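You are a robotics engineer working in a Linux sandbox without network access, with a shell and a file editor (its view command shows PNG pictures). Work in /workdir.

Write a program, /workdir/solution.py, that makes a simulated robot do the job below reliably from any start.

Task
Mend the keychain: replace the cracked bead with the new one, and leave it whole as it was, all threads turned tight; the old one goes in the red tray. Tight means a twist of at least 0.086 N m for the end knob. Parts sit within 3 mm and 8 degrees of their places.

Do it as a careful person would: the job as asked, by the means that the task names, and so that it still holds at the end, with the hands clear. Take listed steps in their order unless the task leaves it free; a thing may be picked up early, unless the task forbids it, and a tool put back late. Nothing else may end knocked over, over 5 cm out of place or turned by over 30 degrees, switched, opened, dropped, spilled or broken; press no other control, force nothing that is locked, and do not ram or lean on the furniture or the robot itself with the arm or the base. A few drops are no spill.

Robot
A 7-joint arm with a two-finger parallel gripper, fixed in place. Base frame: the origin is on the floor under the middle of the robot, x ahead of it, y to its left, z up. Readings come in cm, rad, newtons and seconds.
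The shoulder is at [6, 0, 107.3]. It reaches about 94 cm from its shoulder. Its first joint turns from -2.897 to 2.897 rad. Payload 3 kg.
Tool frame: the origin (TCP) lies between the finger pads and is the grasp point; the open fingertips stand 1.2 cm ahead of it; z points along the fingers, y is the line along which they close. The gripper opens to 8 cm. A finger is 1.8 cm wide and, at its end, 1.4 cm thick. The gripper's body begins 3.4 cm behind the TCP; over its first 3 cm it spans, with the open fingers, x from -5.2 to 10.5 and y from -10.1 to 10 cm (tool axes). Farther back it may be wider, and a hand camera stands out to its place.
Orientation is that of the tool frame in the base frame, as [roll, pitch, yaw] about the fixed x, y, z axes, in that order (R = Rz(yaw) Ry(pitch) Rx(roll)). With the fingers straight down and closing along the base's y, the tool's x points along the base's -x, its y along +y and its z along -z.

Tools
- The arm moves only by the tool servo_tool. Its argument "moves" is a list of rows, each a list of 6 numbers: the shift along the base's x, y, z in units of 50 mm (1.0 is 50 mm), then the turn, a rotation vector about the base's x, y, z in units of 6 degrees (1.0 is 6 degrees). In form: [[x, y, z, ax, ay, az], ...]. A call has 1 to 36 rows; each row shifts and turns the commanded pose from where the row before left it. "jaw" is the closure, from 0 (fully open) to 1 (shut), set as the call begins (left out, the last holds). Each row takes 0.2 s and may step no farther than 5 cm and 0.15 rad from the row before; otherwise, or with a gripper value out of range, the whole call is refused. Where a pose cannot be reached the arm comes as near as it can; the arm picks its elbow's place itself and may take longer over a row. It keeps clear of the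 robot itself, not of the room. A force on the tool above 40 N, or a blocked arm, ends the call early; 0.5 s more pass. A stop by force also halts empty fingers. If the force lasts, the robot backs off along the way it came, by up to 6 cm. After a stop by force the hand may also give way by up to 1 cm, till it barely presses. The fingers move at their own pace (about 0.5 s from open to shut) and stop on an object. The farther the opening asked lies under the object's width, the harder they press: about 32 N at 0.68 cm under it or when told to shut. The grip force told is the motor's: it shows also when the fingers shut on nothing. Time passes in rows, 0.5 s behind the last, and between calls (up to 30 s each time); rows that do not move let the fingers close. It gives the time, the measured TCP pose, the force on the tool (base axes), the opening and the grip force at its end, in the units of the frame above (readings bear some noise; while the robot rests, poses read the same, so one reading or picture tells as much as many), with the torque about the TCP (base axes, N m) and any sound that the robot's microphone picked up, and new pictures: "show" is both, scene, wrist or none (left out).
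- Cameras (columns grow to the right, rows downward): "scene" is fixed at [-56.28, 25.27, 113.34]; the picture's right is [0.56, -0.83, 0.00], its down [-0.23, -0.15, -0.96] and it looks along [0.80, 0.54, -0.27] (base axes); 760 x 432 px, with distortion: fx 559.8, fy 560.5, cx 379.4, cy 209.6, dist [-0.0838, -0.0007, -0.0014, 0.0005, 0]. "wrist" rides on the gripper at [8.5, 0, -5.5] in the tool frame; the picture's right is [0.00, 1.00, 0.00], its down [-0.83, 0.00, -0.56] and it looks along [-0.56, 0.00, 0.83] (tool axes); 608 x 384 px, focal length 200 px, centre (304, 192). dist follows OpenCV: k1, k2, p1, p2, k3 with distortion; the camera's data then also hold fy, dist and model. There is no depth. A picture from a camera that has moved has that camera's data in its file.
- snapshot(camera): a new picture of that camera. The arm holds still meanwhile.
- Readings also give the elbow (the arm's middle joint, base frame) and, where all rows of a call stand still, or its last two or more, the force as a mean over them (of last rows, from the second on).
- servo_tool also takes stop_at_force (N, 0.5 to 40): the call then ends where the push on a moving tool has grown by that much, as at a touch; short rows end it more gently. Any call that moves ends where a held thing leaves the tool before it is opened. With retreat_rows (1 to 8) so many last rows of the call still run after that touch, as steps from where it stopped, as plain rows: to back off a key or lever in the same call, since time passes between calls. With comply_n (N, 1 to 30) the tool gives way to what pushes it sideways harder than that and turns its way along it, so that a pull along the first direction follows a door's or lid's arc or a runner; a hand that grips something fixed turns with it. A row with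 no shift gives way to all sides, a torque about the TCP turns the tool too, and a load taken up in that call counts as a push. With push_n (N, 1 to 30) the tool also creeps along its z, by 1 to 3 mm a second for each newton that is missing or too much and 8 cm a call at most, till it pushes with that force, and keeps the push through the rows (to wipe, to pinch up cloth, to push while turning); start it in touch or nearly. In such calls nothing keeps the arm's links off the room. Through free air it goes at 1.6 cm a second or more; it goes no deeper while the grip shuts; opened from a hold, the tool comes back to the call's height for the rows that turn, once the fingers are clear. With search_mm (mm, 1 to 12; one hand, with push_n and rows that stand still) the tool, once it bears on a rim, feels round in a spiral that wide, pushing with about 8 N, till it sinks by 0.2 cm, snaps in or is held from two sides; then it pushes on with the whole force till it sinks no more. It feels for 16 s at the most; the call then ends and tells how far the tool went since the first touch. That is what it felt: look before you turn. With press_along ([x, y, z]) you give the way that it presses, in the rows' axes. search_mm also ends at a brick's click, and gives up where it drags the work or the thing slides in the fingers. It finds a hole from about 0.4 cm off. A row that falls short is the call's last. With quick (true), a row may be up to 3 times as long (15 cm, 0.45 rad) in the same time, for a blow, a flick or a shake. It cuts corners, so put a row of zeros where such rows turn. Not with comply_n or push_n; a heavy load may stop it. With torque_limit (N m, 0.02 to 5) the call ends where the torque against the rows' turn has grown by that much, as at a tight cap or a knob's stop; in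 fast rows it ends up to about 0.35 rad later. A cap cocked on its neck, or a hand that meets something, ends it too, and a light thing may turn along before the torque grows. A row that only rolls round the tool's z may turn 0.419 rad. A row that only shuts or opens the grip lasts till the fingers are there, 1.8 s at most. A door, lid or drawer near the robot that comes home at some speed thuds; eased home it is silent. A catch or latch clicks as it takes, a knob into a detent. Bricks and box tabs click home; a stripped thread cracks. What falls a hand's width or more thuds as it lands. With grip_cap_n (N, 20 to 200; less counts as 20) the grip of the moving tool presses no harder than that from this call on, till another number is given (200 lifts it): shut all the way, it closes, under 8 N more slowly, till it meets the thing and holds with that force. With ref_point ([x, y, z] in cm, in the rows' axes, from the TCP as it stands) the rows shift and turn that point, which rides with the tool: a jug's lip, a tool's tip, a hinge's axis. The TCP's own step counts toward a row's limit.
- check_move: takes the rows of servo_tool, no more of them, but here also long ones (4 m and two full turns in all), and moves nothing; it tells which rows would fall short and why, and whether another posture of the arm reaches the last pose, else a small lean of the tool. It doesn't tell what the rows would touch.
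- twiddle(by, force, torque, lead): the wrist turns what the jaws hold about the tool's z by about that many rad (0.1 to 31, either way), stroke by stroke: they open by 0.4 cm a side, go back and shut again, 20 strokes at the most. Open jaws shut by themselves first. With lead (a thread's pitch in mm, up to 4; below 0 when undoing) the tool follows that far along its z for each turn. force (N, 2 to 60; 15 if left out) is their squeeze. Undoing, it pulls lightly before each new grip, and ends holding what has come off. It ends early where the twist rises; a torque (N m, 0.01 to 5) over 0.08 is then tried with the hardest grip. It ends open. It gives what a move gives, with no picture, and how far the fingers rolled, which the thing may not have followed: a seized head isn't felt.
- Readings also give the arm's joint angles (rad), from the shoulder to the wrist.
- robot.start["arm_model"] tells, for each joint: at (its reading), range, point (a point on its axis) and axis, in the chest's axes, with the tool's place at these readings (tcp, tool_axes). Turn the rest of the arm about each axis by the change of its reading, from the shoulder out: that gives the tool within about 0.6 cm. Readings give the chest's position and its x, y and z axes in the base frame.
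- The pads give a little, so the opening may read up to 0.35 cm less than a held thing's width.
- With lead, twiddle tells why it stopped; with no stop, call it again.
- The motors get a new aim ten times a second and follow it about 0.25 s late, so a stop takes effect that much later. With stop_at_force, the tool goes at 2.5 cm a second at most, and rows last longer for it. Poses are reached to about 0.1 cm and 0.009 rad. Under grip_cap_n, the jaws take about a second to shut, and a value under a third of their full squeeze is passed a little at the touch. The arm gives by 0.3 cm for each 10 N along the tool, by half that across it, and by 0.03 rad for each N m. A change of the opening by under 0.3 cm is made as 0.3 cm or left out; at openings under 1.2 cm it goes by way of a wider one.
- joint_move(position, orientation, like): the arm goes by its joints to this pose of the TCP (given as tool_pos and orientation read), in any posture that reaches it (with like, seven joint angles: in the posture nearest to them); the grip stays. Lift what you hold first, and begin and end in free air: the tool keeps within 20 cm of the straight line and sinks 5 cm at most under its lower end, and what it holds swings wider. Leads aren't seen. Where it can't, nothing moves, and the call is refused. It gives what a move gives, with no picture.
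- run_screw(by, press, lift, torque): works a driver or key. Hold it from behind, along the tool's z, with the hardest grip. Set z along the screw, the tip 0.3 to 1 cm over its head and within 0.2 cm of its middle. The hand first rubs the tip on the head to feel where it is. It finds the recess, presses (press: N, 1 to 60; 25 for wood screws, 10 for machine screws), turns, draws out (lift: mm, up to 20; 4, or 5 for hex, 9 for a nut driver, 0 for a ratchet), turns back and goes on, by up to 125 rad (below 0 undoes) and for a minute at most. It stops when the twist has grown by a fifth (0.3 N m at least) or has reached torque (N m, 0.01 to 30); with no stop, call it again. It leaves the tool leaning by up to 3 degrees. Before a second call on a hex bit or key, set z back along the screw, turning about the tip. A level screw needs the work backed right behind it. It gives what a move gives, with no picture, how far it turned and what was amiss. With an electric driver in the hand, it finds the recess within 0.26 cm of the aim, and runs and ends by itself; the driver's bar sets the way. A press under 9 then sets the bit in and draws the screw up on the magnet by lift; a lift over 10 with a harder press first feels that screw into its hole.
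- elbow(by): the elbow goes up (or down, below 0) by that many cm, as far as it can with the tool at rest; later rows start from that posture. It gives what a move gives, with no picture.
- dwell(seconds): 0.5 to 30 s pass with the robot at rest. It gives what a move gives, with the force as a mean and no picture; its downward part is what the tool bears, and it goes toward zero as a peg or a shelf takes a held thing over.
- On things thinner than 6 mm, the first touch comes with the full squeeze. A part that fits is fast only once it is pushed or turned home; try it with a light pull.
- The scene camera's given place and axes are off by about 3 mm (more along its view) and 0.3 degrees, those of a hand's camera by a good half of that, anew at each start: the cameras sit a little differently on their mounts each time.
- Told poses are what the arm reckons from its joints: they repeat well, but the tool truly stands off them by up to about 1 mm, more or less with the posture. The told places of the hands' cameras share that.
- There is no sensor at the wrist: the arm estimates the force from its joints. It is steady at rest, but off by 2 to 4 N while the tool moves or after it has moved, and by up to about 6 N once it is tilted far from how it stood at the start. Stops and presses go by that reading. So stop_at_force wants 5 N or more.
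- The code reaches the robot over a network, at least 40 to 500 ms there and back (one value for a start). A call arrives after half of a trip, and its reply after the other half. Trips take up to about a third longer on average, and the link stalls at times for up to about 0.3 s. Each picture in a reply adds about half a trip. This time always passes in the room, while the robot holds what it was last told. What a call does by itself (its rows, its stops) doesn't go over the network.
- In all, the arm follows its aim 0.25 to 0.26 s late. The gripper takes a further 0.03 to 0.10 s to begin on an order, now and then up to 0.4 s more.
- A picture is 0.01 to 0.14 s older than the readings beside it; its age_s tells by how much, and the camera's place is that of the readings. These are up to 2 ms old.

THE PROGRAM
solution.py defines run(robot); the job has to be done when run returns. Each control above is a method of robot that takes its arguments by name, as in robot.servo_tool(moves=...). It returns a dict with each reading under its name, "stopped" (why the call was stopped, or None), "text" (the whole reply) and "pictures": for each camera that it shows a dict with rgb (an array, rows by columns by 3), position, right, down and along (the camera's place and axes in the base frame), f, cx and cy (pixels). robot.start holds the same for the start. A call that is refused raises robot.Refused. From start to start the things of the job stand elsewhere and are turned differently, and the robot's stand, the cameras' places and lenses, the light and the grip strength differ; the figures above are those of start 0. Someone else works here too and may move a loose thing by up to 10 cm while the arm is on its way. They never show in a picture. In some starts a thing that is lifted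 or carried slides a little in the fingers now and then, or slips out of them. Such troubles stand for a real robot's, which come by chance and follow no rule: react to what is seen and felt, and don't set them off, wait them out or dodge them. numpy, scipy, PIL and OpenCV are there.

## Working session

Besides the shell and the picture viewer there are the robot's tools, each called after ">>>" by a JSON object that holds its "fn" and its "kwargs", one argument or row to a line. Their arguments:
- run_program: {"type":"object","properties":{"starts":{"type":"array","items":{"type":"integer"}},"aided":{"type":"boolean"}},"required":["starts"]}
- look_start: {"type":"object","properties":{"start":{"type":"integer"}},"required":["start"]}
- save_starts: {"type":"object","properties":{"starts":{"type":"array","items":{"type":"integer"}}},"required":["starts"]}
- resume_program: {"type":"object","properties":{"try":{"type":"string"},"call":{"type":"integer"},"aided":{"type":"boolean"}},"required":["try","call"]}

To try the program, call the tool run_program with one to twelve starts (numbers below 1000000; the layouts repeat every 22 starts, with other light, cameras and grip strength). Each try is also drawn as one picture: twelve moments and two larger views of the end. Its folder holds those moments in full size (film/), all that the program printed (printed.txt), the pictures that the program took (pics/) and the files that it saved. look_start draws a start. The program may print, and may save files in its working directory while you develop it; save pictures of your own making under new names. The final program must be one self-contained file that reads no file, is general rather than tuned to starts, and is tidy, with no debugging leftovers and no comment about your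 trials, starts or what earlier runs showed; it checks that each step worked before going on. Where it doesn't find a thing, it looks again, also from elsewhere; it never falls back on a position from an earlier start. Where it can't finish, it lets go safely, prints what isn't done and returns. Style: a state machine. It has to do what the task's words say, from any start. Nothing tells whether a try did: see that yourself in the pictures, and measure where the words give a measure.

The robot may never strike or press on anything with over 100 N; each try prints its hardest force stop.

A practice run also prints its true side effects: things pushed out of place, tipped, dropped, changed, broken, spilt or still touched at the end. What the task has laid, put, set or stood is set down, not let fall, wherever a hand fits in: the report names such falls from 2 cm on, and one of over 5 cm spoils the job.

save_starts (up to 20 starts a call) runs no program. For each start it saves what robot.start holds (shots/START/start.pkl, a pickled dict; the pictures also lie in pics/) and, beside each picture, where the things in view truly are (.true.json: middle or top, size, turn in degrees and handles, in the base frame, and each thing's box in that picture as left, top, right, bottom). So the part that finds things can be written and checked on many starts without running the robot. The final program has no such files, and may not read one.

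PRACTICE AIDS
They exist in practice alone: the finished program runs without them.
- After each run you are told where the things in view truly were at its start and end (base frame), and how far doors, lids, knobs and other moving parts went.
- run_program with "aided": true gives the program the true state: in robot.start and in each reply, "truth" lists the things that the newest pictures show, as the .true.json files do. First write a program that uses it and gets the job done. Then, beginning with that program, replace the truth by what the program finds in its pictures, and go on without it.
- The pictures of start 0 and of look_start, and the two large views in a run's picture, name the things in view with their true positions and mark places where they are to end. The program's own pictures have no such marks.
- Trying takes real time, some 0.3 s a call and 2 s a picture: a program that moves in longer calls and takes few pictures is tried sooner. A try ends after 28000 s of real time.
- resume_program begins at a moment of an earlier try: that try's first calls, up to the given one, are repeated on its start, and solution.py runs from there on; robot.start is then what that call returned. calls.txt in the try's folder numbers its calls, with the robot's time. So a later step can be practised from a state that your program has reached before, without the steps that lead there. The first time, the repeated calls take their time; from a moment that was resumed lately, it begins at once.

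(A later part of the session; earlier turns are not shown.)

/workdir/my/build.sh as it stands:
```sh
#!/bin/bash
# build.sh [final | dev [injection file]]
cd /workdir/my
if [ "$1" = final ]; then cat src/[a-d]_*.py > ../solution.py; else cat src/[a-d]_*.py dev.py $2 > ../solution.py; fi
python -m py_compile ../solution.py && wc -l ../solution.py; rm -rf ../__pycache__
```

>>> {"fn": "run_program", "kwargs": {
  "starts": [100,101,102,103,104,105,106,107,108,109,110]
}}

```text
start 100: the program ran to its end; ended at 707 s after 332 calls; force stops 0; side effects: none; picture: runs/043_start100/film.png
truly, at the start (base frame, cm): small bead middle [7.0, 66.5, 79.5], turned 0.0 degrees; small bead middle [7.0, 66.5, 81.2], turned 0.0 degrees; spacer bead middle [7.0, 66.5, 82.5], turned 0.0 degrees; new bead middle [-10.6, 59.5, 75.7], turned -27.0 degrees; small bead middle [7.0, 66.5, 86.0], turned 0.0 degrees; end knob middle [7.0, 66.5, 87.8], turned 0.0 degrees; cracked bead middle [7.0, 66.5, 84.1], turned 0.0 degrees; red tray top [26.0, 65.5, 74.4], turned 0.0 degrees; keychain bar middle [7.0, 66.5, 81.3], turned 0.0 degrees; large bead middle [-8.1, 64.3, 75.7], turned -27.0 degrees; bead peg board middle [-16.6, 65.6, 74.7], turned -27.0 degrees
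truly, at the end (base frame, cm): small bead middle [7.1, 66.5, 79.5], turned 0.0 degrees; small bead middle [7.1, 66.5, 81.2], turned 0.0 degrees; spacer bead middle [7.1, 66.5, 82.5], turned 0.0 degrees; new bead middle [7.1, 66.5, 84.1], turned -40.0 degrees; small bead middle [7.1, 66.5, 86.0], turned -10.0 degrees; end knob middle [7.1, 66.5, 87.8], turned -24.0 degrees; cracked bead middle [26.1, 65.5, 75.5], turned 6.0 degrees; red tray top [26.0, 65.5, 74.4], turned 0.0 degrees; keychain bar middle [7.1, 66.5, 81.3], turned -4.0 degrees; large bead middle [-8.1, 64.3, 75.7], turned -27.0 degrees; scrap tray middle [26.0, 65.5, 74.9], turned 0.0 degrees; bead peg board middle [-16.6, 65.6, 74.7], turned -27.0 degrees
The keychain is mended.

start 101: the program ran to its end; ended at 898 s after 394 calls; force stops 0; side effects: none; picture: runs/043_start101/film.png
truly, at the start (base frame, cm): small bead middle [52.0, 56.2, 79.5], turned -45.0 degrees; small bead middle [52.0, 56.2, 81.2], turned -45.0 degrees; spacer bead middle [52.0, 56.2, 82.5], turned -45.0 degrees; new bead middle [34.5, 58.7, 75.7], turned -73.0 degrees; small bead middle [52.0, 56.2, 86.0], turned -45.0 degrees; end knob middle [52.0, 56.2, 87.8], turned -45.0 degrees; cracked bead middle [52.0, 56.2, 84.1], turned -45.0 degrees; red tray top [64.7, 42.1, 74.4], turned -45.0 degrees; keychain bar middle [52.0, 56.2, 81.3], turned -45.0 degrees
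truly, at the end (base frame, cm): small bead middle [52.0, 56.3, 79.5], turned -53.0 degrees; small bead middle [52.0, 56.3, 81.2], turned -53.0 degrees; spacer bead middle [52.0, 56.3, 82.5], turned -53.0 degrees; new bead middle [52.0, 56.2, 84.1], turned -98.0 degrees; small bead middle [52.0, 56.2, 86.0], turned 35.0 degrees; end knob middle [52.0, 56.2, 87.8], turned -177.0 degrees; cracked bead middle [64.6, 42.2, 75.5], turned -37.0 degrees; red tray top [64.7, 42.1, 74.4], turned -45.0 degrees; keychain bar middle [52.0, 56.2, 81.3], turned -48.0 degrees; large bead middle [39.7, 60.2, 75.7], turned -73.0 degrees; scrap tray middle [64.7, 42.1, 74.9], turned -45.0 degrees; bead peg board middle [34.8, 67.2, 74.7], turned -73.0 degrees
Trying to put the pink bead aside: stopped in row 7: the held thing left the tool; the commanded pose is now the measured one
Trying to put the pink bead aside: stopped in row 4: the held thing left the tool; the commanded pose is now the measured one
The keychain is mended.

start 102: the program ran to its end; ended at 910 s after 428 calls; force stops 0; side effects: none; picture: runs/043_start102/film.png
truly, at the start (base frame, cm): small bead middle [7.0, 71.5, 79.5], turned 0.0 degrees; small bead middle [7.0, 71.5, 81.2], turned 0.0 degrees; spacer bead middle [7.0, 71.5, 82.5], turned 0.0 degrees; new bead middle [-5.6, 59.2, 75.7], turned 4.0 degrees; small bead middle [7.0, 71.5, 86.0], turned 0.0 degrees; end knob middle [7.0, 71.5, 87.8], turned 0.0 degrees; cracked bead middle [7.0, 71.5, 84.1], turned 0.0 degrees; red tray top [26.0, 70.5, 74.4], turned 0.0 degrees; keychain bar middle [7.0, 71.5, 81.3], turned 0.0 degrees; large bead middle [-6.0, 64.6, 75.7], turned 4.0 degrees; bead peg board middle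 [-13.9, 61.4, 74.7], turned 4.0 degrees
truly, at the end (base frame, cm): small bead middle [7.1, 71.5, 79.5], turned -4.0 degrees; small bead middle [7.1, 71.5, 81.2], turned -4.0 degrees; spacer bead middle [7.1, 71.5, 82.5], turned -4.0 degrees; new bead middle [7.0, 71.6, 84.1], turned -7.0 degrees; small bead middle [7.1, 71.6, 86.0], turned 33.0 degrees; end knob middle [7.1, 71.5, 87.8], turned -13.0 degrees; cracked bead middle [26.3, 70.6, 75.5], turned 6.0 degrees; red tray top [26.0, 70.5, 74.4], turned 0.0 degrees; keychain bar middle [7.1, 71.5, 81.3], turned -3.0 degrees; large bead middle [-6.0, 64.6, 75.7], turned 4.0 degrees; bead peg board middle [-13.9, 61.4, 74.7], turned 4.0 degrees; scrap tray middle [26.0, 70.5, 74.9], turned 0.0 degrees; leaflet middle [14.3, 92.0, 87.3], turned 2.0 degrees
Trying to thread the pink bead: stopped in row 13: the held thing left the tool; the commanded pose is now the measured one
Trying to thread the pink bead: the pink bead has moved
Trying to start the end knob on its thread: stopped in row 6: the held thing left the tool; the commanded pose is now the measured one
The keychain is mended.

start 103: the program ran to its end; ended at 777 s after 351 calls; force stops 0; side effects: none; picture: runs/043_start103/film.png
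truly, at the start (base frame, cm): small bead middle [2.0, 71.5, 79.5], turned 0.0 degrees; small bead middle [2.0, 71.5, 81.2], turned 0.0 degrees; spacer bead middle [2.0, 71.5, 82.5], turned 0.0 degrees; new bead middle [-15.5, 64.9, 75.7], turned -3.0 degrees; small bead middle [2.0, 71.5, 86.0], turned 0.0 degrees; end knob middle [2.0, 71.5, 87.8], turned 0.0 degrees; cracked bead middle [2.0, 71.5, 84.1], turned 0.0 degrees; red tray top [21.0, 70.5, 74.4], turned 0.0 degrees; bead peg board middle [-23.4, 68.0, 74.7], turned -3.0 degrees; large bead middle [-15.2, 70.3, 75.7], turned -3.0 degrees
truly, at the end (base frame, cm): small bead middle [2.0, 71.4, 79.5], turned -7.0 degrees; small bead middle [2.0, 71.4, 81.2], turned -7.0 degrees; spacer bead middle [2.0, 71.4, 82.5], turned -7.0 degrees; new bead middle [2.0, 71.4, 84.1], turned -22.0 degrees; small bead middle [2.0, 71.4, 86.0], turned 0.0 degrees; end knob middle [2.0, 71.5, 87.8], turned -17.0 degrees; cracked bead middle [21.0, 70.9, 75.5], turned 7.0 degrees; red tray top [21.0, 70.5, 74.4], turned 0.0 degrees; keychain bar middle [2.0, 71.5, 81.3], turned -4.0 degrees; large bead middle [-15.2, 70.3, 75.7], turned -3.0 degrees; scrap tray middle [21.0, 70.5, 74.9], turned 0.0 degrees; bead peg board middle [-23.4, 68.0, 74.7], turned -3.0 degrees; leaflet middle [-8.0, 90.8, 87.3], turned 7.0 degrees
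The keychain is mended.

start 104: the program ran to its end; ended at 722 s after 356 calls; force stops 0; side effects: none; picture: runs/043_start104/film.png
truly, at the start (base frame, cm): small bead middle [12.0, 66.5, 79.5], turned 0.0 degrees; small bead middle [12.0, 66.5, 81.2], turned 0.0 degrees; spacer bead middle [12.0, 66.5, 82.5], turned 0.0 degrees; new bead middle [3.4, 52.7, 75.7], turned 7.0 degrees; small bead middle [12.0, 66.5, 86.0], turned 0.0 degrees; end knob middle [12.0, 66.5, 87.8], turned 0.0 degrees; cracked bead middle [12.0, 66.5, 84.1], turned 0.0 degrees; red tray top [31.0, 65.5, 74.4], turned 0.0 degrees; scrap tray middle [31.0, 65.5, 74.9], turned 0.0 degrees; keychain bar middle [12.0, 66.5, 81.3], turned 0.0 degrees; large bead middle [2.7, 58.1, 75.7], turned 7.0 degrees
truly, at the end (base frame, cm): small bead middle [11.9, 66.5, 79.5], turned -4.0 degrees; small bead middle [11.9, 66.5, 81.2], turned -5.0 degrees; spacer bead middle [11.9, 66.5, 82.5], turned -5.0 degrees; new bead middle [11.9, 66.5, 84.1], turned 0.0 degrees; small bead middle [12.0, 66.5, 86.0], turned -13.0 degrees; end knob middle [11.9, 66.5, 87.8], turned -136.0 degrees; cracked bead middle [31.0, 65.6, 75.5], turned 4.0 degrees; red tray top [31.0, 65.5, 74.4], turned 0.0 degrees; keychain bar middle [11.9, 66.5, 81.3], turned -3.0 degrees; large bead middle [2.7, 58.1, 75.7], turned 7.0 degrees; bead peg board middle [-5.0, 54.4, 74.7], turned 7.0 degrees; scrap tray middle [31.0, 65.5, 74.9], turned 0.0 degrees; leaflet middle [1.9, 87.0, 87.3], turned 6.0 degrees
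Trying to thread the new bead: stopped in row 7: the arm was blocked (arm near the robot's body); the commanded pose is now the measured one
The keychain is mended.

start 105: the program ran to its end; ended at 788 s after 366 calls; force stops 0; side effects: none; picture: runs/043_start105/film.png
truly, at the start (base frame, cm): small bead middle [17.0, 76.5, 79.5], turned 0.0 degrees; small bead middle [17.0, 76.5, 81.2], turned 0.0 degrees; spacer bead middle [17.0, 76.5, 82.5], turned 0.0 degrees; new bead middle [7.3, 64.6, 75.7], turned -3.0 degrees; small bead middle [17.0, 76.5, 86.0], turned 0.0 degrees; end knob middle [17.0, 76.5, 87.8], turned 0.0 degrees; cracked bead middle [17.0, 76.5, 84.1], turned 0.0 degrees; red tray top [36.0, 75.5, 74.4], turned 0.0 degrees; bead peg board middle [-0.6, 67.8, 74.7], turned -3.0 degrees; large bead middle [7.6, 70.0, 75.7], turned -3.0 degrees; keychain bar middle [17.0, 76.5, 81.3], turned 0.0 degrees
truly, at the end (base frame, cm): small bead middle [17.0, 76.5, 79.5], turned -3.0 degrees; small bead middle [17.0, 76.5, 81.2], turned -3.0 degrees; spacer bead middle [17.0, 76.5, 82.5], turned -3.0 degrees; new bead middle [17.0, 76.5, 84.1], turned -9.0 degrees; small bead middle [17.0, 76.5, 86.0], turned 6.0 degrees; end knob middle [17.0, 76.5, 87.8], turned -1.0 degrees; cracked bead middle [36.2, 75.6, 75.5], turned 42.0 degrees; red tray top [36.0, 75.5, 74.4], turned 0.0 degrees; keychain bar middle [17.0, 76.5, 81.3], turned -4.0 degrees; large bead middle [7.6, 70.0, 75.7], turned -3.0 degrees; bead peg board middle [-0.6, 67.8, 74.7], turned -3.0 degrees; scrap tray middle [36.0, 75.5, 74.9], turned 0.0 degrees; leaflet middle [7.8, 98.7, 87.3], turned 19.0 degrees
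The keychain is mended.

start 106: the program ran to its end; ended at 672 s after 329 calls; force stops 0; side effects: none; picture: runs/043_start106/film.png
truly, at the start (base frame, cm): small bead middle [41.4, 45.6, 79.5], turned -45.0 degrees; small bead middle [41.4, 45.6, 81.2], turned -45.0 degrees; spacer bead middle [41.4, 45.6, 82.5], turned -45.0 degrees; new bead middle [25.7, 50.8, 75.7], turned -58.0 degrees; small bead middle [41.4, 45.6, 86.0], turned -45.0 degrees; end knob middle [41.4, 45.6, 87.8], turned -45.0 degrees; cracked bead middle [41.4, 45.6, 84.1], turned -45.0 degrees; red tray top [54.1, 31.5, 74.4], turned -45.0 degrees; large bead middle [30.3, 53.7, 75.7], turned -58.0 degrees; keychain bar middle [41.4, 45.6, 81.3], turned -45.0 degrees; bead peg board middle [23.7, 59.1, 74.7], turned -58.0 degrees
truly, at the end (base frame, cm): small bead middle [41.4, 45.6, 79.5], turned -49.0 degrees; small bead middle [41.4, 45.6, 81.2], turned -49.0 degrees; spacer bead middle [41.4, 45.6, 82.5], turned -49.0 degrees; new bead middle [41.5, 45.6, 84.1], turned -75.0 degrees; small bead middle [41.4, 45.6, 86.0], turned -65.0 degrees; end knob middle [41.4, 45.6, 87.8], turned -61.0 degrees; cracked bead middle [54.3, 31.4, 75.5], turned -41.0 degrees; red tray top [54.1, 31.5, 74.4], turned -45.0 degrees; keychain bar middle [41.4, 45.6, 81.3], turned -49.0 degrees; large bead middle [30.3, 53.7, 75.7], turned -58.0 degrees; scrap tray middle [54.1, 31.5, 74.9], turned -45.0 degrees; bead peg board middle [23.7, 59.1, 74.7], turned -58.0 degrees; leaflet middle [55.6, 61.6, 87.3], turned -34.0 degrees
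The keychain is mended.

start 107: the program ran to its end; ended at 754 s after 388 calls; force stops 0; side effects: none; picture: runs/043_start107/film.png
truly, at the start (base frame, cm): small bead middle [2.0, 66.5, 79.5], turned 0.0 degrees; small bead middle [2.0, 66.5, 81.2], turned 0.0 degrees; spacer bead middle [2.0, 66.5, 82.5], turned 0.0 degrees; new bead middle [-10.0, 59.7, 75.7], turned -20.0 degrees; small bead middle [2.0, 66.5, 86.0], turned 0.0 degrees; end knob middle [2.0, 66.5, 87.8], turned 0.0 degrees; cracked bead middle [2.0, 66.5, 84.1], turned 0.0 degrees; red tray top [21.0, 65.5, 74.4], turned 0.0 degrees
truly, at the end (base frame, cm): small bead middle [2.1, 66.5, 79.5], turned -3.0 degrees; small bead middle [2.1, 66.5, 81.2], turned -4.0 degrees; spacer bead middle [2.1, 66.5, 82.5], turned -4.0 degrees; new bead middle [2.1, 66.5, 84.1], turned -30.0 degrees; small bead middle [2.0, 66.5, 86.0], turned -3.0 degrees; end knob middle [2.1, 66.5, 87.8], turned -133.0 degrees; cracked bead middle [20.8, 65.4, 75.5], turned 6.0 degrees; red tray top [21.0, 65.5, 74.4], turned 0.0 degrees; keychain bar middle [2.1, 66.5, 81.3], turned -4.0 degrees; large bead middle [-8.2, 64.8, 75.7], turned -20.0 degrees; scrap tray middle [21.0, 65.5, 74.9], turned 0.0 degrees; bead peg board middle [-16.7, 65.0, 74.7], turned -20.0 degrees
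Trying to start the end knob on its thread: stopped in row 6: the held thing left the tool; the commanded pose is now the measured one
Trying to start the end knob on its thread: stopped in row 10: the held thing left the tool; the commanded pose is now the measured one
The keychain is mended.

start 108: the program ran to its end; ended at 772 s after 342 calls; force stops 0; side effects: none; picture: runs/043_start108/film.png
truly, at the start (base frame, cm): small bead middle [2.0, 76.5, 79.5], turned 0.0 degrees; small bead middle [2.0, 76.5, 81.2], turned 0.0 degrees; spacer bead middle [2.0, 76.5, 82.5], turned 0.0 degrees; new bead middle [-15.6, 62.3, 75.7], turned -21.0 degrees; small bead middle [2.0, 76.5, 86.0], turned 0.0 degrees; end knob middle [2.0, 76.5, 87.8], turned 0.0 degrees; cracked bead middle [2.0, 76.5, 84.1], turned 0.0 degrees; red tray top [21.0, 75.5, 74.4], turned 0.0 degrees; keychain bar middle [2.0, 76.5, 81.3], turned 0.0 degrees; large bead middle [-13.6, 67.3, 75.7], turned -21.0 degrees
truly, at the end (base frame, cm): small bead middle [2.1, 76.5, 79.5], turned -3.0 degrees; small bead middle [2.1, 76.5, 81.2], turned -3.0 degrees; spacer bead middle [2.1, 76.5, 82.5], turned -3.0 degrees; new bead middle [2.1, 76.5, 84.1], turned -37.0 degrees; small bead middle [2.1, 76.5, 86.0], turned 3.0 degrees; end knob middle [2.0, 76.5, 87.8], turned -18.0 degrees; cracked bead middle [21.1, 75.6, 75.5], turned 8.0 degrees; red tray top [21.0, 75.5, 74.4], turned 0.0 degrees; keychain bar middle [2.0, 76.5, 81.3], turned -4.0 degrees; large bead middle [-13.6, 67.3, 75.7], turned -21.0 degrees; scrap tray middle [21.0, 75.5, 74.9], turned 0.0 degrees; bead peg board middle [-22.1, 67.8, 74.7], turned -21.0 degrees; leaflet middle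 [2.8, 97.8, 87.3], turned 9.0 degrees
The keychain is mended.

start 109: the program ran to its end; ended at 1220 s after 593 calls; force stops 0; side effects: none; picture: runs/043_start109/film.png
truly, at the start (base frame, cm): small bead middle [12.0, 76.5, 79.5], turned 0.0 degrees; small bead middle [12.0, 76.5, 81.2], turned 0.0 degrees; spacer bead middle [12.0, 76.5, 82.5], turned 0.0 degrees; new bead middle [-2.3, 71.1, 75.7], turned 27.0 degrees; small bead middle [12.0, 76.5, 86.0], turned 0.0 degrees; end knob middle [12.0, 76.5, 87.8], turned 0.0 degrees; cracked bead middle [12.0, 76.5, 84.1], turned 0.0 degrees; red tray top [31.0, 75.5, 74.4], turned 0.0 degrees; keychain bar middle [12.0, 76.5, 81.3], turned 0.0 degrees; scrap tray middle [31.0, 75.5, 74.9], turned 0.0 degrees
truly, at the end (base frame, cm): small bead middle [12.0, 76.5, 79.5], turned -4.0 degrees; small bead middle [12.0, 76.5, 81.2], turned -4.0 degrees; spacer bead middle [12.0, 76.5, 82.5], turned -4.0 degrees; new bead middle [12.0, 76.5, 84.1], turned 20.0 degrees; small bead middle [12.0, 76.5, 86.0], turned -14.0 degrees; end knob middle [12.0, 76.5, 87.8], turned -162.0 degrees; cracked bead middle [34.4, 76.3, 75.5], turned 46.0 degrees; red tray top [31.0, 75.5, 74.4], turned 0.0 degrees; keychain bar middle [12.0, 76.5, 81.3], turned -4.0 degrees; large bead middle [-4.7, 75.9, 75.7], turned 27.0 degrees; bead peg board middle [-10.7, 69.9, 74.7], turned 27.0 degrees; scrap tray middle [31.0, 75.5, 74.9], turned 0.0 degrees
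Trying to put the pink bead aside: stopped in row 5: the held thing left the tool; the commanded pose is now the measured one
Trying to start the end knob on its thread: stopped in row 5: the held thing left the tool; the commanded pose is now the measured one
Trying to start the end knob on its thread: stopped in row 4: the held thing left the tool; the commanded pose is now the measured one
Trying to start the end knob on its thread: the end knob has moved
Trying to start the end knob on its thread: stopped in row 5: the held thing left the tool; the commanded pose is now the measured one
Trying to start the end knob on its thread: stopped in row 6: the held thing left the tool; the commanded pose is now the measured one
The keychain is mended.

start 110: the program ran to its end; ended at 777 s after 347 calls; force stops 0; side effects: none; picture: runs/043_start110/film.png
truly, at the start (base frame, cm): small bead middle [2.0, 71.5, 79.5], turned 0.0 degrees; small bead middle [2.0, 71.5, 81.2], turned 0.0 degrees; spacer bead middle [2.0, 71.5, 82.5], turned 0.0 degrees; new bead middle [-9.0, 63.6, 75.7], turned 23.0 degrees; small bead middle [2.0, 71.5, 86.0], turned 0.0 degrees; end knob middle [2.0, 71.5, 87.8], turned 0.0 degrees; cracked bead middle [2.0, 71.5, 84.1], turned 0.0 degrees; red tray top [21.0, 70.5, 74.4], turned 0.0 degrees
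truly, at the end (base frame, cm): small bead middle [2.0, 71.5, 79.5], turned -6.0 degrees; small bead middle [2.0, 71.5, 81.2], turned -6.0 degrees; spacer bead middle [2.0, 71.5, 82.5], turned -7.0 degrees; new bead middle [2.0, 71.5, 84.1], turned 14.0 degrees; small bead middle [2.0, 71.5, 86.0], turned -14.0 degrees; end knob middle [2.0, 71.5, 87.8], turned -127.0 degrees; cracked bead middle [20.9, 70.6, 75.5], turned 7.0 degrees; red tray top [21.0, 70.5, 74.4], turned 0.0 degrees; keychain bar middle [2.0, 71.5, 81.3], turned -3.0 degrees; large bead middle [-11.1, 68.5, 75.7], turned 23.0 degrees; bead peg board middle [-17.5, 62.8, 74.7], turned 23.0 degrees; scrap tray middle [21.0, 70.5, 74.9], turned 0.0 degrees
The keychain is mended.
```

View /workdir/runs/043_start104/film.png

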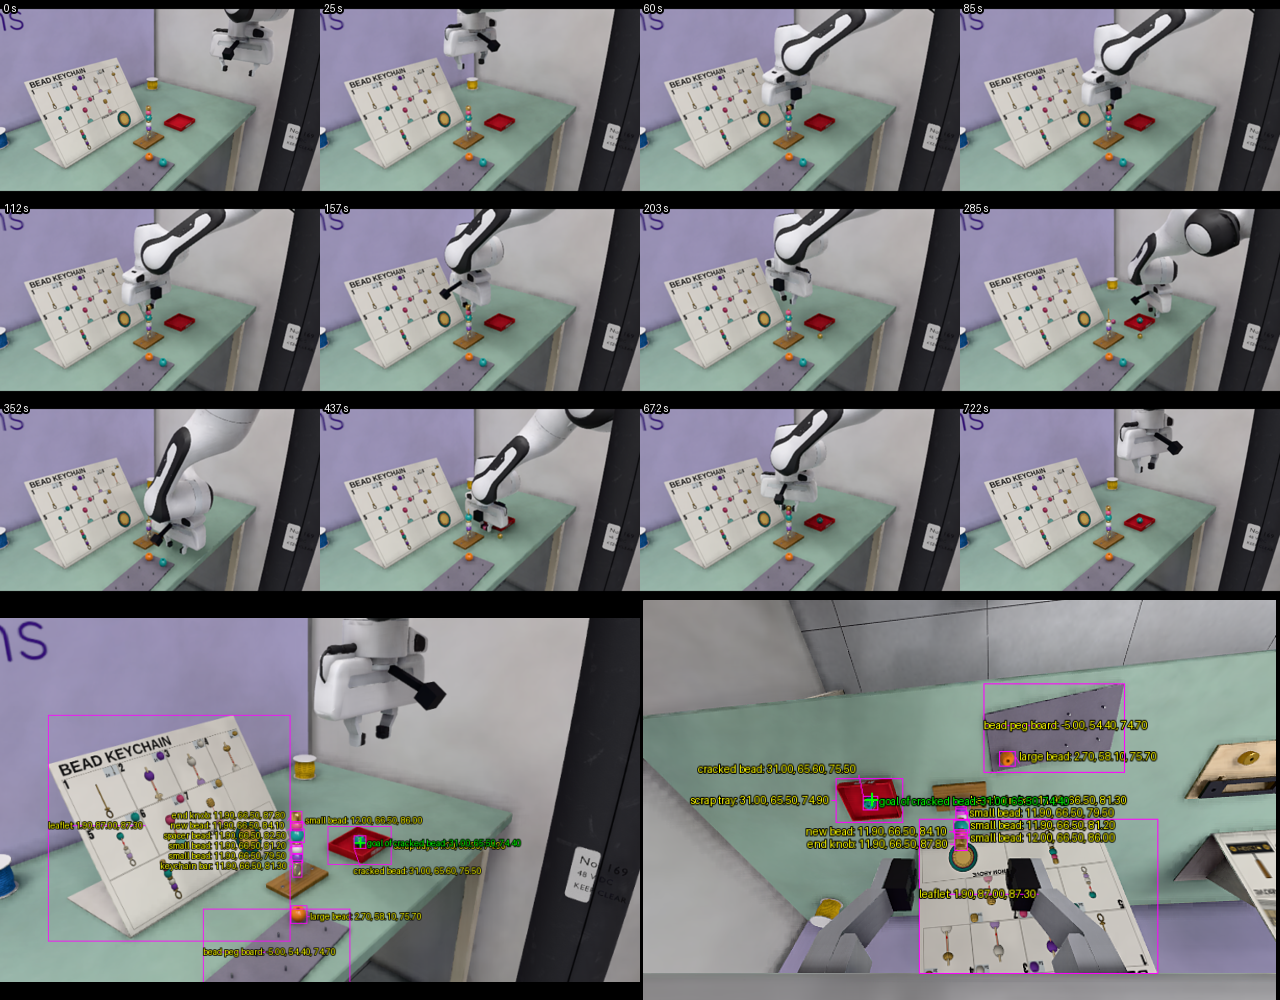

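>>> {"fn": "run_program", "kwargs": {
  "starts": [111,112,113,114,115,116,117,118,119,120,121]
}}

```text
start 111: the program ran to its end; ended at 771 s after 341 calls; force stops 0; side effects: none; picture: runs/044_start111/film.png
truly, at the start (base frame, cm): small bead middle [2.0, 66.5, 79.5], turned 0.0 degrees; small bead middle [2.0, 66.5, 81.2], turned 0.0 degrees; spacer bead middle [2.0, 66.5, 82.5], turned 0.0 degrees; new bead middle [-11.9, 63.2, 75.7], turned 33.0 degrees; small bead middle [2.0, 66.5, 86.0], turned 0.0 degrees; end knob middle [2.0, 66.5, 87.8], turned 0.0 degrees; cracked bead middle [2.0, 66.5, 84.1], turned 0.0 degrees; red tray top [21.0, 65.5, 74.4], turned 0.0 degrees; bead peg board middle [-20.1, 61.1, 74.7], turned 33.0 degrees; large bead middle [-14.8, 67.8, 75.7], turned 33.0 degrees; keychain bar middle [2.0, 66.5, 81.3], turned 0.0 degrees
truly, at the end (base frame, cm): small bead middle [2.1, 66.5, 79.5], turned -2.0 degrees; small bead middle [2.1, 66.5, 81.2], turned -2.0 degrees; spacer bead middle [2.1, 66.5, 82.5], turned -2.0 degrees; new bead middle [2.0, 66.5, 84.1], turned 19.0 degrees; small bead middle [2.0, 66.5, 86.0], turned -17.0 degrees; end knob middle [2.0, 66.5, 87.8], turned -24.0 degrees; cracked bead middle [20.9, 65.7, 75.5], turned 6.0 degrees; red tray top [21.0, 65.5, 74.4], turned 0.0 degrees; keychain bar middle [2.0, 66.5, 81.3], turned -3.0 degrees; large bead middle [-14.8, 67.8, 75.7], turned 33.0 degrees; scrap tray middle [21.0, 65.5, 74.9], turned 0.0 degrees; bead peg board middle [-20.1, 61.1, 74.7], turned 33.0 degrees
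The keychain is mended.

start 112: the program ran to its end; ended at 738 s after 355 calls; force stops 0; side effects: none; picture: runs/044_start112/film.png
truly, at the start (base frame, cm): small bead middle [2.0, 66.5, 79.5], turned 0.0 degrees; small bead middle [2.0, 66.5, 81.2], turned 0.0 degrees; spacer bead middle [2.0, 66.5, 82.5], turned 0.0 degrees; new bead middle [-8.7, 62.5, 75.7], turned 13.0 degrees; small bead middle [2.0, 66.5, 86.0], turned 0.0 degrees; end knob middle [2.0, 66.5, 87.8], turned 0.0 degrees; cracked bead middle [2.0, 66.5, 84.1], turned 0.0 degrees; red tray top [21.0, 65.5, 74.4], turned 0.0 degrees; keychain bar middle [2.0, 66.5, 81.3], turned 0.0 degrees; large bead middle [-9.9, 67.7, 75.7], turned 13.0 degrees; bead peg board middle [-17.2, 63.2, 74.7], turned 13.0 degrees; scrap tray middle [21.0, 65.5, 74.9], turned 0.0 degrees
truly, at the end (base frame, cm): small bead middle [2.1, 66.5, 79.5], turned -4.0 degrees; small bead middle [2.1, 66.5, 81.2], turned -4.0 degrees; spacer bead middle [2.1, 66.5, 82.5], turned -4.0 degrees; new bead middle [2.0, 66.5, 84.1], turned 4.0 degrees; small bead middle [2.1, 66.5, 86.0], turned -5.0 degrees; end knob middle [2.0, 66.5, 87.8], turned -25.0 degrees; cracked bead middle [20.9, 65.4, 75.5], turned 29.0 degrees; red tray top [21.0, 65.5, 74.4], turned 0.0 degrees; keychain bar middle [2.0, 66.5, 81.3], turned -4.0 degrees; large bead middle [-9.9, 67.7, 75.7], turned 13.0 degrees; scrap tray middle [21.0, 65.5, 74.9], turned 0.0 degrees; bead peg board middle [-17.2, 63.2, 74.7], turned 13.0 degrees; leaflet middle [6.0, 87.1, 87.3], turned -11.0 degrees
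The keychain is mended.

start 113: the program ran to its end; ended at 664 s after 332 calls; force stops 0; side effects: none; picture: runs/044_start113/film.png
truly, at the start (base frame, cm): small bead middle [12.0, 66.5, 79.5], turned 0.0 degrees; small bead middle [12.0, 66.5, 81.2], turned 0.0 degrees; spacer bead middle [12.0, 66.5, 82.5], turned 0.0 degrees; new bead middle [1.1, 63.6, 75.7], turned 16.0 degrees; small bead middle [12.0, 66.5, 86.0], turned 0.0 degrees; end knob middle [12.0, 66.5, 87.8], turned 0.0 degrees; cracked bead middle [12.0, 66.5, 84.1], turned 0.0 degrees; red tray top [31.0, 65.5, 74.4], turned 0.0 degrees; keychain bar middle [12.0, 66.5, 81.3], turned 0.0 degrees; large bead middle [-0.4, 68.7, 75.7], turned 16.0 degrees; bead peg board middle [-7.5, 63.9, 74.7], turned 16.0 degrees; scrap tray middle [31.0, 65.5, 74.9], turned 0.0 degrees
truly, at the end (base frame, cm): small bead middle [12.0, 66.5, 79.5], turned -2.0 degrees; small bead middle [12.0, 66.5, 81.2], turned -2.0 degrees; new bead middle [12.0, 66.5, 84.1], turned 14.0 degrees; small bead middle [12.0, 66.5, 86.0], turned -33.0 degrees; end knob middle [12.1, 66.5, 87.8], turned -26.0 degrees; cracked bead middle [31.0, 65.5, 75.5], turned 2.0 degrees; red tray top [31.0, 65.5, 74.4], turned 0.0 degrees; keychain bar middle [12.1, 66.5, 81.3], turned -4.0 degrees; large bead middle [-0.4, 68.7, 75.7], turned 16.0 degrees; bead peg board middle [-7.5, 63.9, 74.7], turned 16.0 degrees; scrap tray middle [31.0, 65.5, 74.9], turned 0.0 degrees
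Trying to put the pink bead aside: stopped in row 7: the held thing left the tool; the commanded pose is now the measured one
The keychain is mended.

start 114: the program ran to its end; ended at 870 s after 361 calls; force stops 0; side effects: none; picture: runs/044_start114/film.png
truly, at the start (base frame, cm): small bead middle [2.0, 71.5, 79.5], turned 0.0 degrees; small bead middle [2.0, 71.5, 81.2], turned 0.0 degrees; spacer bead middle [2.0, 71.5, 82.5], turned 0.0 degrees; new bead middle [-8.7, 59.8, 75.7], turned -6.0 degrees; small bead middle [2.0, 71.5, 86.0], turned 0.0 degrees; end knob middle [2.0, 71.5, 87.8], turned 0.0 degrees; cracked bead middle [2.0, 71.5, 84.1], turned 0.0 degrees; red tray top [21.0, 70.5, 74.4], turned 0.0 degrees
truly, at the end (base frame, cm): small bead middle [2.1, 71.5, 79.5], turned -4.0 degrees; small bead middle [2.1, 71.5, 81.2], turned -4.0 degrees; spacer bead middle [2.1, 71.5, 82.5], turned -4.0 degrees; new bead middle [2.1, 71.5, 84.1], turned -13.0 degrees; small bead middle [2.1, 71.5, 86.0], turned -13.0 degrees; end knob middle [2.0, 71.5, 87.8], turned -21.0 degrees; cracked bead middle [20.9, 70.9, 75.5], turned 7.0 degrees; red tray top [21.0, 70.5, 74.4], turned 0.0 degrees; keychain bar middle [2.0, 71.5, 81.3], turned -4.0 degrees; large bead middle [-8.1, 65.1, 75.7], turned -6.0 degrees; bead peg board middle [-16.5, 63.3, 74.7], turned -6.0 degrees; scrap tray middle [21.0, 70.5, 74.9], turned 0.0 degrees
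Trying to thread the new bead: stopped in row 6: the arm was blocked (arm near the robot's body); the commanded pose is now the measured one
The keychain is mended.

start 115: the program ran to its end; ended at 1119 s after 482 calls; force stops 0; side effects: none; picture: runs/044_start115/film.png
truly, at the start (base frame, cm): small bead middle [2.0, 66.5, 79.5], turned 0.0 degrees; small bead middle [2.0, 66.5, 81.2], turned 0.0 degrees; spacer bead middle [2.0, 66.5, 82.5], turned 0.0 degrees; new bead middle [-10.6, 59.6, 75.7], turned -4.0 degrees; small bead middle [2.0, 66.5, 86.0], turned 0.0 degrees; end knob middle [2.0, 66.5, 87.8], turned 0.0 degrees; cracked bead middle [2.0, 66.5, 84.1], turned 0.0 degrees; red tray top [21.0, 65.5, 74.4], turned 0.0 degrees; scrap tray middle [21.0, 65.5, 74.9], turned 0.0 degrees
truly, at the end (base frame, cm): small bead middle [2.1, 66.5, 79.5], turned -5.0 degrees; small bead middle [2.1, 66.5, 81.2], turned -5.0 degrees; spacer bead middle [2.1, 66.5, 82.5], turned -5.0 degrees; new bead middle [2.1, 66.6, 84.1], turned -5.0 degrees; small bead middle [2.1, 66.6, 86.0], turned -36.0 degrees; end knob middle [2.1, 66.5, 87.8], turned -58.0 degrees; cracked bead middle [20.9, 65.7, 75.5], turned 6.0 degrees; red tray top [21.0, 65.5, 74.4], turned 0.0 degrees; keychain bar middle [2.1, 66.5, 81.3], turned -4.0 degrees; large bead middle [-10.3, 65.0, 75.7], turned -4.0 degrees; scrap tray middle [21.0, 65.5, 74.9], turned 0.0 degrees; bead peg board middle [-18.5, 62.8, 74.7], turned -4.0 degrees
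Trying to unscrew the end knob: stopped in row 5: the held thing left the tool; the commanded pose is now the measured one
Trying to thread the new bead: stopped in row 6: the held thing left the tool; the commanded pose is now the measured one
Trying to thread the new bead: stopped in row 4: the held thing left the tool; the commanded pose is now the measured one
Trying to thread the new bead: the arm fell short of its aim
While getting clear: the arm fell short of its aim
While getting clear: the arm fell short of its aim
While getting clear: the arm fell short of its aim
The keychain is mended.

start 116: the program ran to its end; ended at 716 s after 341 calls; force stops 0; side effects: none; picture: runs/044_start116/film.png
truly, at the start (base frame, cm): small bead middle [48.4, 52.7, 79.5], turned -45.0 degrees; small bead middle [48.4, 52.7, 81.2], turned -45.0 degrees; spacer bead middle [48.4, 52.7, 82.5], turned -45.0 degrees; new bead middle [36.2, 43.2, 75.7], turned -43.0 degrees; small bead middle [48.4, 52.7, 86.0], turned -45.0 degrees; end knob middle [48.4, 52.7, 87.8], turned -45.0 degrees; cracked bead middle [48.4, 52.7, 84.1], turned -45.0 degrees; red tray top [61.2, 38.5, 74.4], turned -45.0 degrees
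truly, at the end (base frame, cm): small bead middle [48.5, 52.7, 79.5], turned -48.0 degrees; small bead middle [48.5, 52.7, 81.2], turned -48.0 degrees; spacer bead middle [48.5, 52.7, 82.5], turned -48.0 degrees; new bead middle [48.4, 52.7, 84.1], turned -44.0 degrees; small bead middle [48.4, 52.7, 86.0], turned -113.0 degrees; end knob middle [48.5, 52.6, 87.8], turned 156.0 degrees; cracked bead middle [61.2, 38.6, 75.5], turned -39.0 degrees; red tray top [61.2, 38.5, 74.4], turned -45.0 degrees; large bead middle [39.9, 47.1, 75.7], turned -43.0 degrees; keychain bar middle [48.5, 52.6, 81.3], turned -49.0 degrees; bead peg board middle [32.2, 50.7, 74.7], turned -43.0 degrees; scrap tray middle [61.2, 38.5, 74.9], turned -45.0 degrees
The keychain is mended.

start 117: the program ran to its end; ended at 751 s after 352 calls; force stops 0; side effects: none; picture: runs/044_start117/film.png
truly, at the start (base frame, cm): small bead middle [2.0, 71.5, 79.5], turned 0.0 degrees; small bead middle [2.0, 71.5, 81.2], turned 0.0 degrees; spacer bead middle [2.0, 71.5, 82.5], turned 0.0 degrees; new bead middle [-13.2, 77.1, 75.7], turned 3.0 degrees; small bead middle [2.0, 71.5, 86.0], turned 0.0 degrees; end knob middle [2.0, 71.5, 87.8], turned 0.0 degrees; cracked bead middle [2.0, 71.5, 84.1], turned 0.0 degrees; red tray top [21.0, 70.5, 74.4], turned 0.0 degrees
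truly, at the end (base frame, cm): small bead middle [2.0, 71.5, 79.5], turned -5.0 degrees; small bead middle [2.0, 71.5, 81.2], turned -5.0 degrees; spacer bead middle [2.0, 71.5, 82.5], turned -5.0 degrees; new bead middle [1.9, 71.5, 84.1], turned -50.0 degrees; small bead middle [1.9, 71.5, 86.0], turned -20.0 degrees; end knob middle [2.0, 71.5, 87.8], turned 80.0 degrees; cracked bead middle [20.9, 70.6, 75.5], turned 6.0 degrees; red tray top [21.0, 70.5, 74.4], turned 0.0 degrees; keychain bar middle [2.0, 71.5, 81.3], turned -3.0 degrees; scrap tray middle [21.0, 70.5, 74.9], turned 0.0 degrees; large bead middle [-13.5, 82.5, 75.7], turned 3.0 degrees; leaflet middle [14.3, 92.2, 87.3], turned -12.0 degrees
Trying to unscrew the end knob: stopped in row 5: the held thing left the tool; the commanded pose is now the measured one
The keychain is mended.

start 118: the program ran to its end; ended at 696 s after 340 calls; force stops 0; side effects: none; picture: runs/044_start118/film.png
truly, at the start (base frame, cm): small bead middle [12.0, 76.5, 79.5], turned 0.0 degrees; small bead middle [12.0, 76.5, 81.2], turned 0.0 degrees; spacer bead middle [12.0, 76.5, 82.5], turned 0.0 degrees; new bead middle [-4.1, 68.9, 75.7], turned 18.0 degrees; small bead middle [12.0, 76.5, 86.0], turned 0.0 degrees; end knob middle [12.0, 76.5, 87.8], turned 0.0 degrees; cracked bead middle [12.0, 76.5, 84.1], turned 0.0 degrees; red tray top [31.0, 75.5, 74.4], turned 0.0 degrees
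truly, at the end (base frame, cm): small bead middle [12.1, 76.5, 79.5], turned -3.0 degrees; small bead middle [12.1, 76.5, 81.2], turned -3.0 degrees; spacer bead middle [12.1, 76.5, 82.5], turned -3.0 degrees; new bead middle [12.1, 76.6, 84.1], turned 5.0 degrees; small bead middle [12.1, 76.5, 86.0], turned 1.0 degrees; end knob middle [12.1, 76.5, 87.8], turned -30.0 degrees; cracked bead middle [31.2, 75.5, 75.5], turned 19.0 degrees; red tray top [31.0, 75.5, 74.4], turned 0.0 degrees; keychain bar middle [12.1, 76.5, 81.3], turned -3.0 degrees; large bead middle [-5.8, 74.0, 75.7], turned 18.0 degrees; bead peg board middle [-12.6, 69.0, 74.7], turned 18.0 degrees; scrap tray middle [31.0, 75.5, 74.9], turned 0.0 degrees
The keychain is mended.

start 119: the program ran to its end; ended at 676 s after 329 calls; force stops 0; side effects: none; picture: runs/044_start119/film.png
truly, at the start (base frame, cm): small bead middle [12.0, 71.5, 79.5], turned 0.0 degrees; small bead middle [12.0, 71.5, 81.2], turned 0.0 degrees; spacer bead middle [12.0, 71.5, 82.5], turned 0.0 degrees; new bead middle [-3.9, 58.4, 75.7], turned -4.0 degrees; small bead middle [12.0, 71.5, 86.0], turned 0.0 degrees; end knob middle [12.0, 71.5, 87.8], turned 0.0 degrees; cracked bead middle [12.0, 71.5, 84.1], turned 0.0 degrees; red tray top [31.0, 70.5, 74.4], turned 0.0 degrees; keychain bar middle [12.0, 71.5, 81.3], turned 0.0 degrees; large bead middle [-3.5, 63.8, 75.7], turned -4.0 degrees; bead peg board middle [-11.8, 61.6, 74.7], turned -4.0 degrees; scrap tray middle [31.0, 70.5, 74.9], turned 0.0 degrees
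truly, at the end (base frame, cm): small bead middle [12.1, 71.5, 79.5], turned -4.0 degrees; small bead middle [12.1, 71.5, 81.2], turned -4.0 degrees; spacer bead middle [12.1, 71.5, 82.5], turned -4.0 degrees; new bead middle [12.1, 71.5, 84.1], turned -17.0 degrees; small bead middle [12.0, 71.5, 86.0], turned -150.0 degrees; end knob middle [12.1, 71.5, 87.8], turned -8.0 degrees; cracked bead middle [31.3, 70.6, 75.5], turned 7.0 degrees; red tray top [31.0, 70.5, 74.4], turned 0.0 degrees; keychain bar middle [12.1, 71.5, 81.3], turned -4.0 degrees; large bead middle [-3.5, 63.8, 75.7], turned -4.0 degrees; bead peg board middle [-11.8, 61.6, 74.7], turned -4.0 degrees; scrap tray middle [31.0, 70.5, 74.9], turned 0.0 degrees
The keychain is mended.

start 120: the program ran to its end; ended at 746 s after 349 calls; force stops 0; side effects: none; picture: runs/044_start120/film.png
truly, at the start (base frame, cm): small bead middle [17.0, 71.5, 79.5], turned 0.0 degrees; small bead middle [17.0, 71.5, 81.2], turned 0.0 degrees; spacer bead middle [17.0, 71.5, 82.5], turned 0.0 degrees; new bead middle [1.8, 63.8, 75.7], turned -29.0 degrees; small bead middle [17.0, 71.5, 86.0], turned 0.0 degrees; end knob middle [17.0, 71.5, 87.8], turned 0.0 degrees; cracked bead middle [17.0, 71.5, 84.1], turned 0.0 degrees; red tray top [36.0, 70.5, 74.4], turned 0.0 degrees
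truly, at the end (base frame, cm): small bead middle [17.0, 71.5, 79.5], turned -4.0 degrees; small bead middle [17.0, 71.5, 81.2], turned -4.0 degrees; spacer bead middle [17.0, 71.5, 82.5], turned -4.0 degrees; new bead middle [17.0, 71.5, 84.1], turned -41.0 degrees; small bead middle [17.0, 71.5, 86.0], turned 4.0 degrees; end knob middle [17.0, 71.5, 87.8], turned -140.0 degrees; cracked bead middle [36.0, 70.6, 75.5], turned 7.0 degrees; red tray top [36.0, 70.5, 74.4], turned 0.0 degrees; keychain bar middle [17.0, 71.5, 81.3], turned -4.0 degrees; large bead middle [4.4, 68.6, 75.7], turned -29.0 degrees; bead peg board middle [-4.0, 70.1, 74.7], turned -29.0 degrees; scrap tray middle [36.0, 70.5, 74.9], turned 0.0 degrees
The keychain is mended.

start 121: the program ran to its end; ended at 752 s after 341 calls; force stops 0; side effects: none; picture: runs/044_start121/film.png
truly, at the start (base frame, cm): small bead middle [48.4, 45.6, 79.5], turned -45.0 degrees; small bead middle [48.4, 45.6, 81.2], turned -45.0 degrees; spacer bead middle [48.4, 45.6, 82.5], turned -45.0 degrees; new bead middle [38.7, 57.8, 75.7], turned -22.0 degrees; small bead middle [48.4, 45.6, 86.0], turned -45.0 degrees; end knob middle [48.4, 45.6, 87.8], turned -45.0 degrees; cracked bead middle [48.4, 45.6, 84.1], turned -45.0 degrees; red tray top [44.6, 37.7, 74.4], turned -41.0 degrees; scrap tray middle [44.6, 37.7, 74.9], turned -41.0 degrees; keychain bar middle [48.4, 45.6, 81.3], turned -45.0 degrees
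truly, at the end (base frame, cm): small bead middle [48.4, 45.6, 79.5], turned -49.0 degrees; small bead middle [48.4, 45.6, 81.2], turned -49.0 degrees; spacer bead middle [48.4, 45.6, 82.5], turned -49.0 degrees; new bead middle [48.5, 45.6, 84.1], turned -35.0 degrees; small bead middle [48.5, 45.6, 86.0], turned -40.0 degrees; end knob middle [48.4, 45.6, 87.8], turned -57.0 degrees; cracked bead middle [44.9, 37.7, 75.5], turned -72.0 degrees; red tray top [44.6, 37.7, 74.4], turned -41.0 degrees; keychain bar middle [48.4, 45.6, 81.3], turned -49.0 degrees; scrap tray middle [44.6, 37.7, 74.9], turned -41.0 degrees; large bead middle [40.8, 62.8, 75.7], turned -22.0 degrees; bead peg board middle [32.2, 63.4, 74.7], turned -22.0 degrees
The keychain is mended.
```

```bash
cd /workdir; cmp solution.py my/final_a.py && echo same; ls runs/044_start115; head -3 runs/044_start115/calls.txt; for s in 043_start104 044_start114 044_start115; do echo == $s; grep -n -i "stop\|block\|short" runs/$s/calls.txt | head -20 | cut -c1-200; done; cat runs/044_start115/printed.txt
```

```text
same
calls.txt
film
film.png
pics
printed.txt
solution.py
1 0.9 s servo_tool
2 2.1 s servo_tool
3 2.5 s check_move
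== 043_start104
== 044_start114
== 044_start115
Trying to unscrew the end knob: stopped in row 5: the held thing left the tool; the commanded pose is now the measured one
Trying to thread the new bead: stopped in row 6: the held thing left the tool; the commanded pose is now the measured one
Trying to thread the new bead: stopped in row 4: the held thing left the tool; the commanded pose is now the measured one
Trying to thread the new bead: the arm fell short of its aim
While getting clear: the arm fell short of its aim
While getting clear: the arm fell short of its aim
While getting clear: the arm fell short of its aim
The keychain is mended.
```

View /workdir/runs/044_start115/film.png

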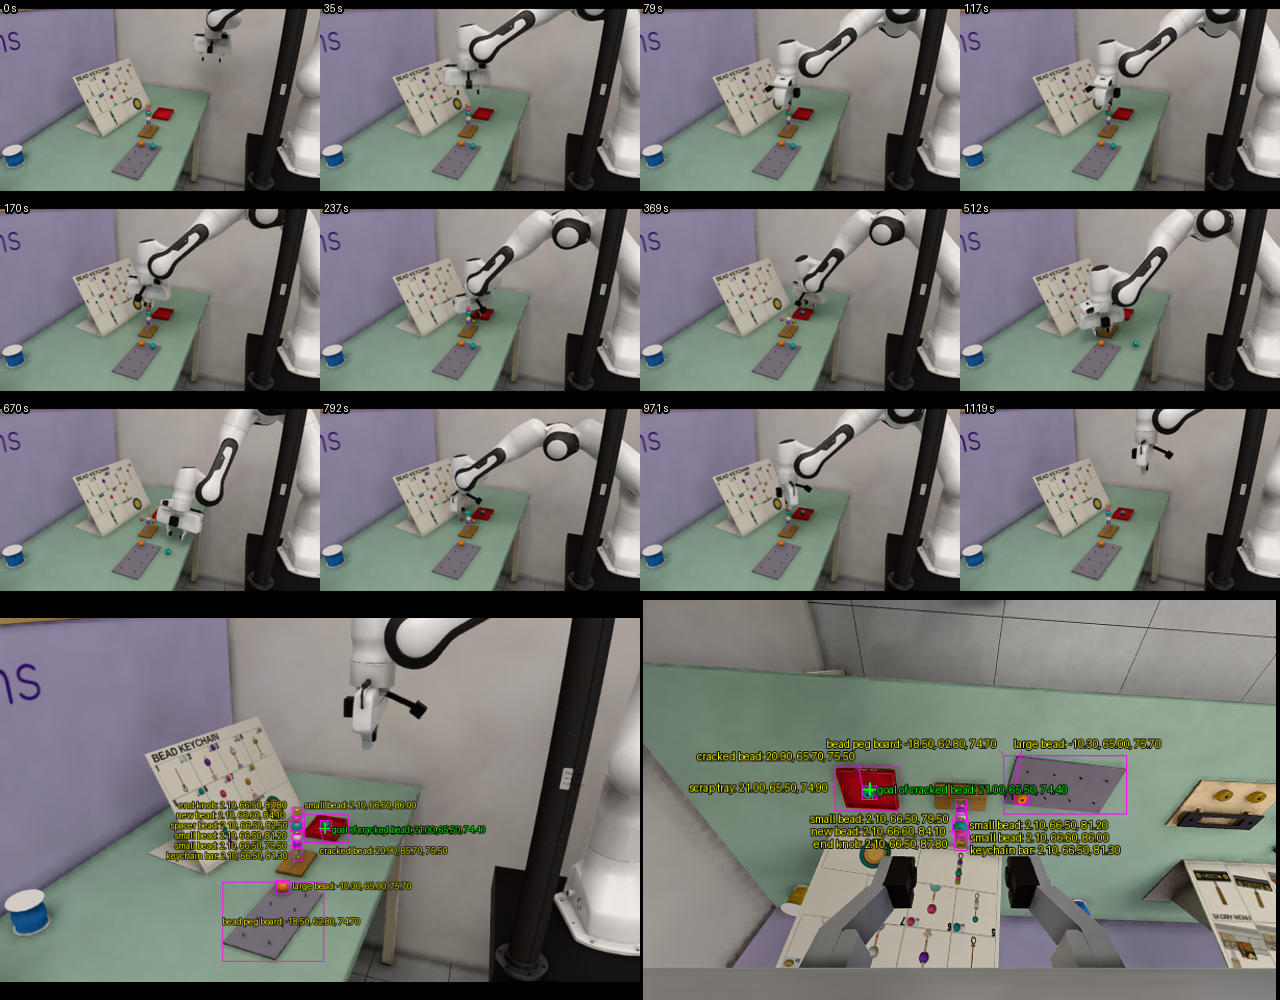

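```bash
cd /workdir/my && ./build.sh dev
```

```text
1630 ../solution.py
```

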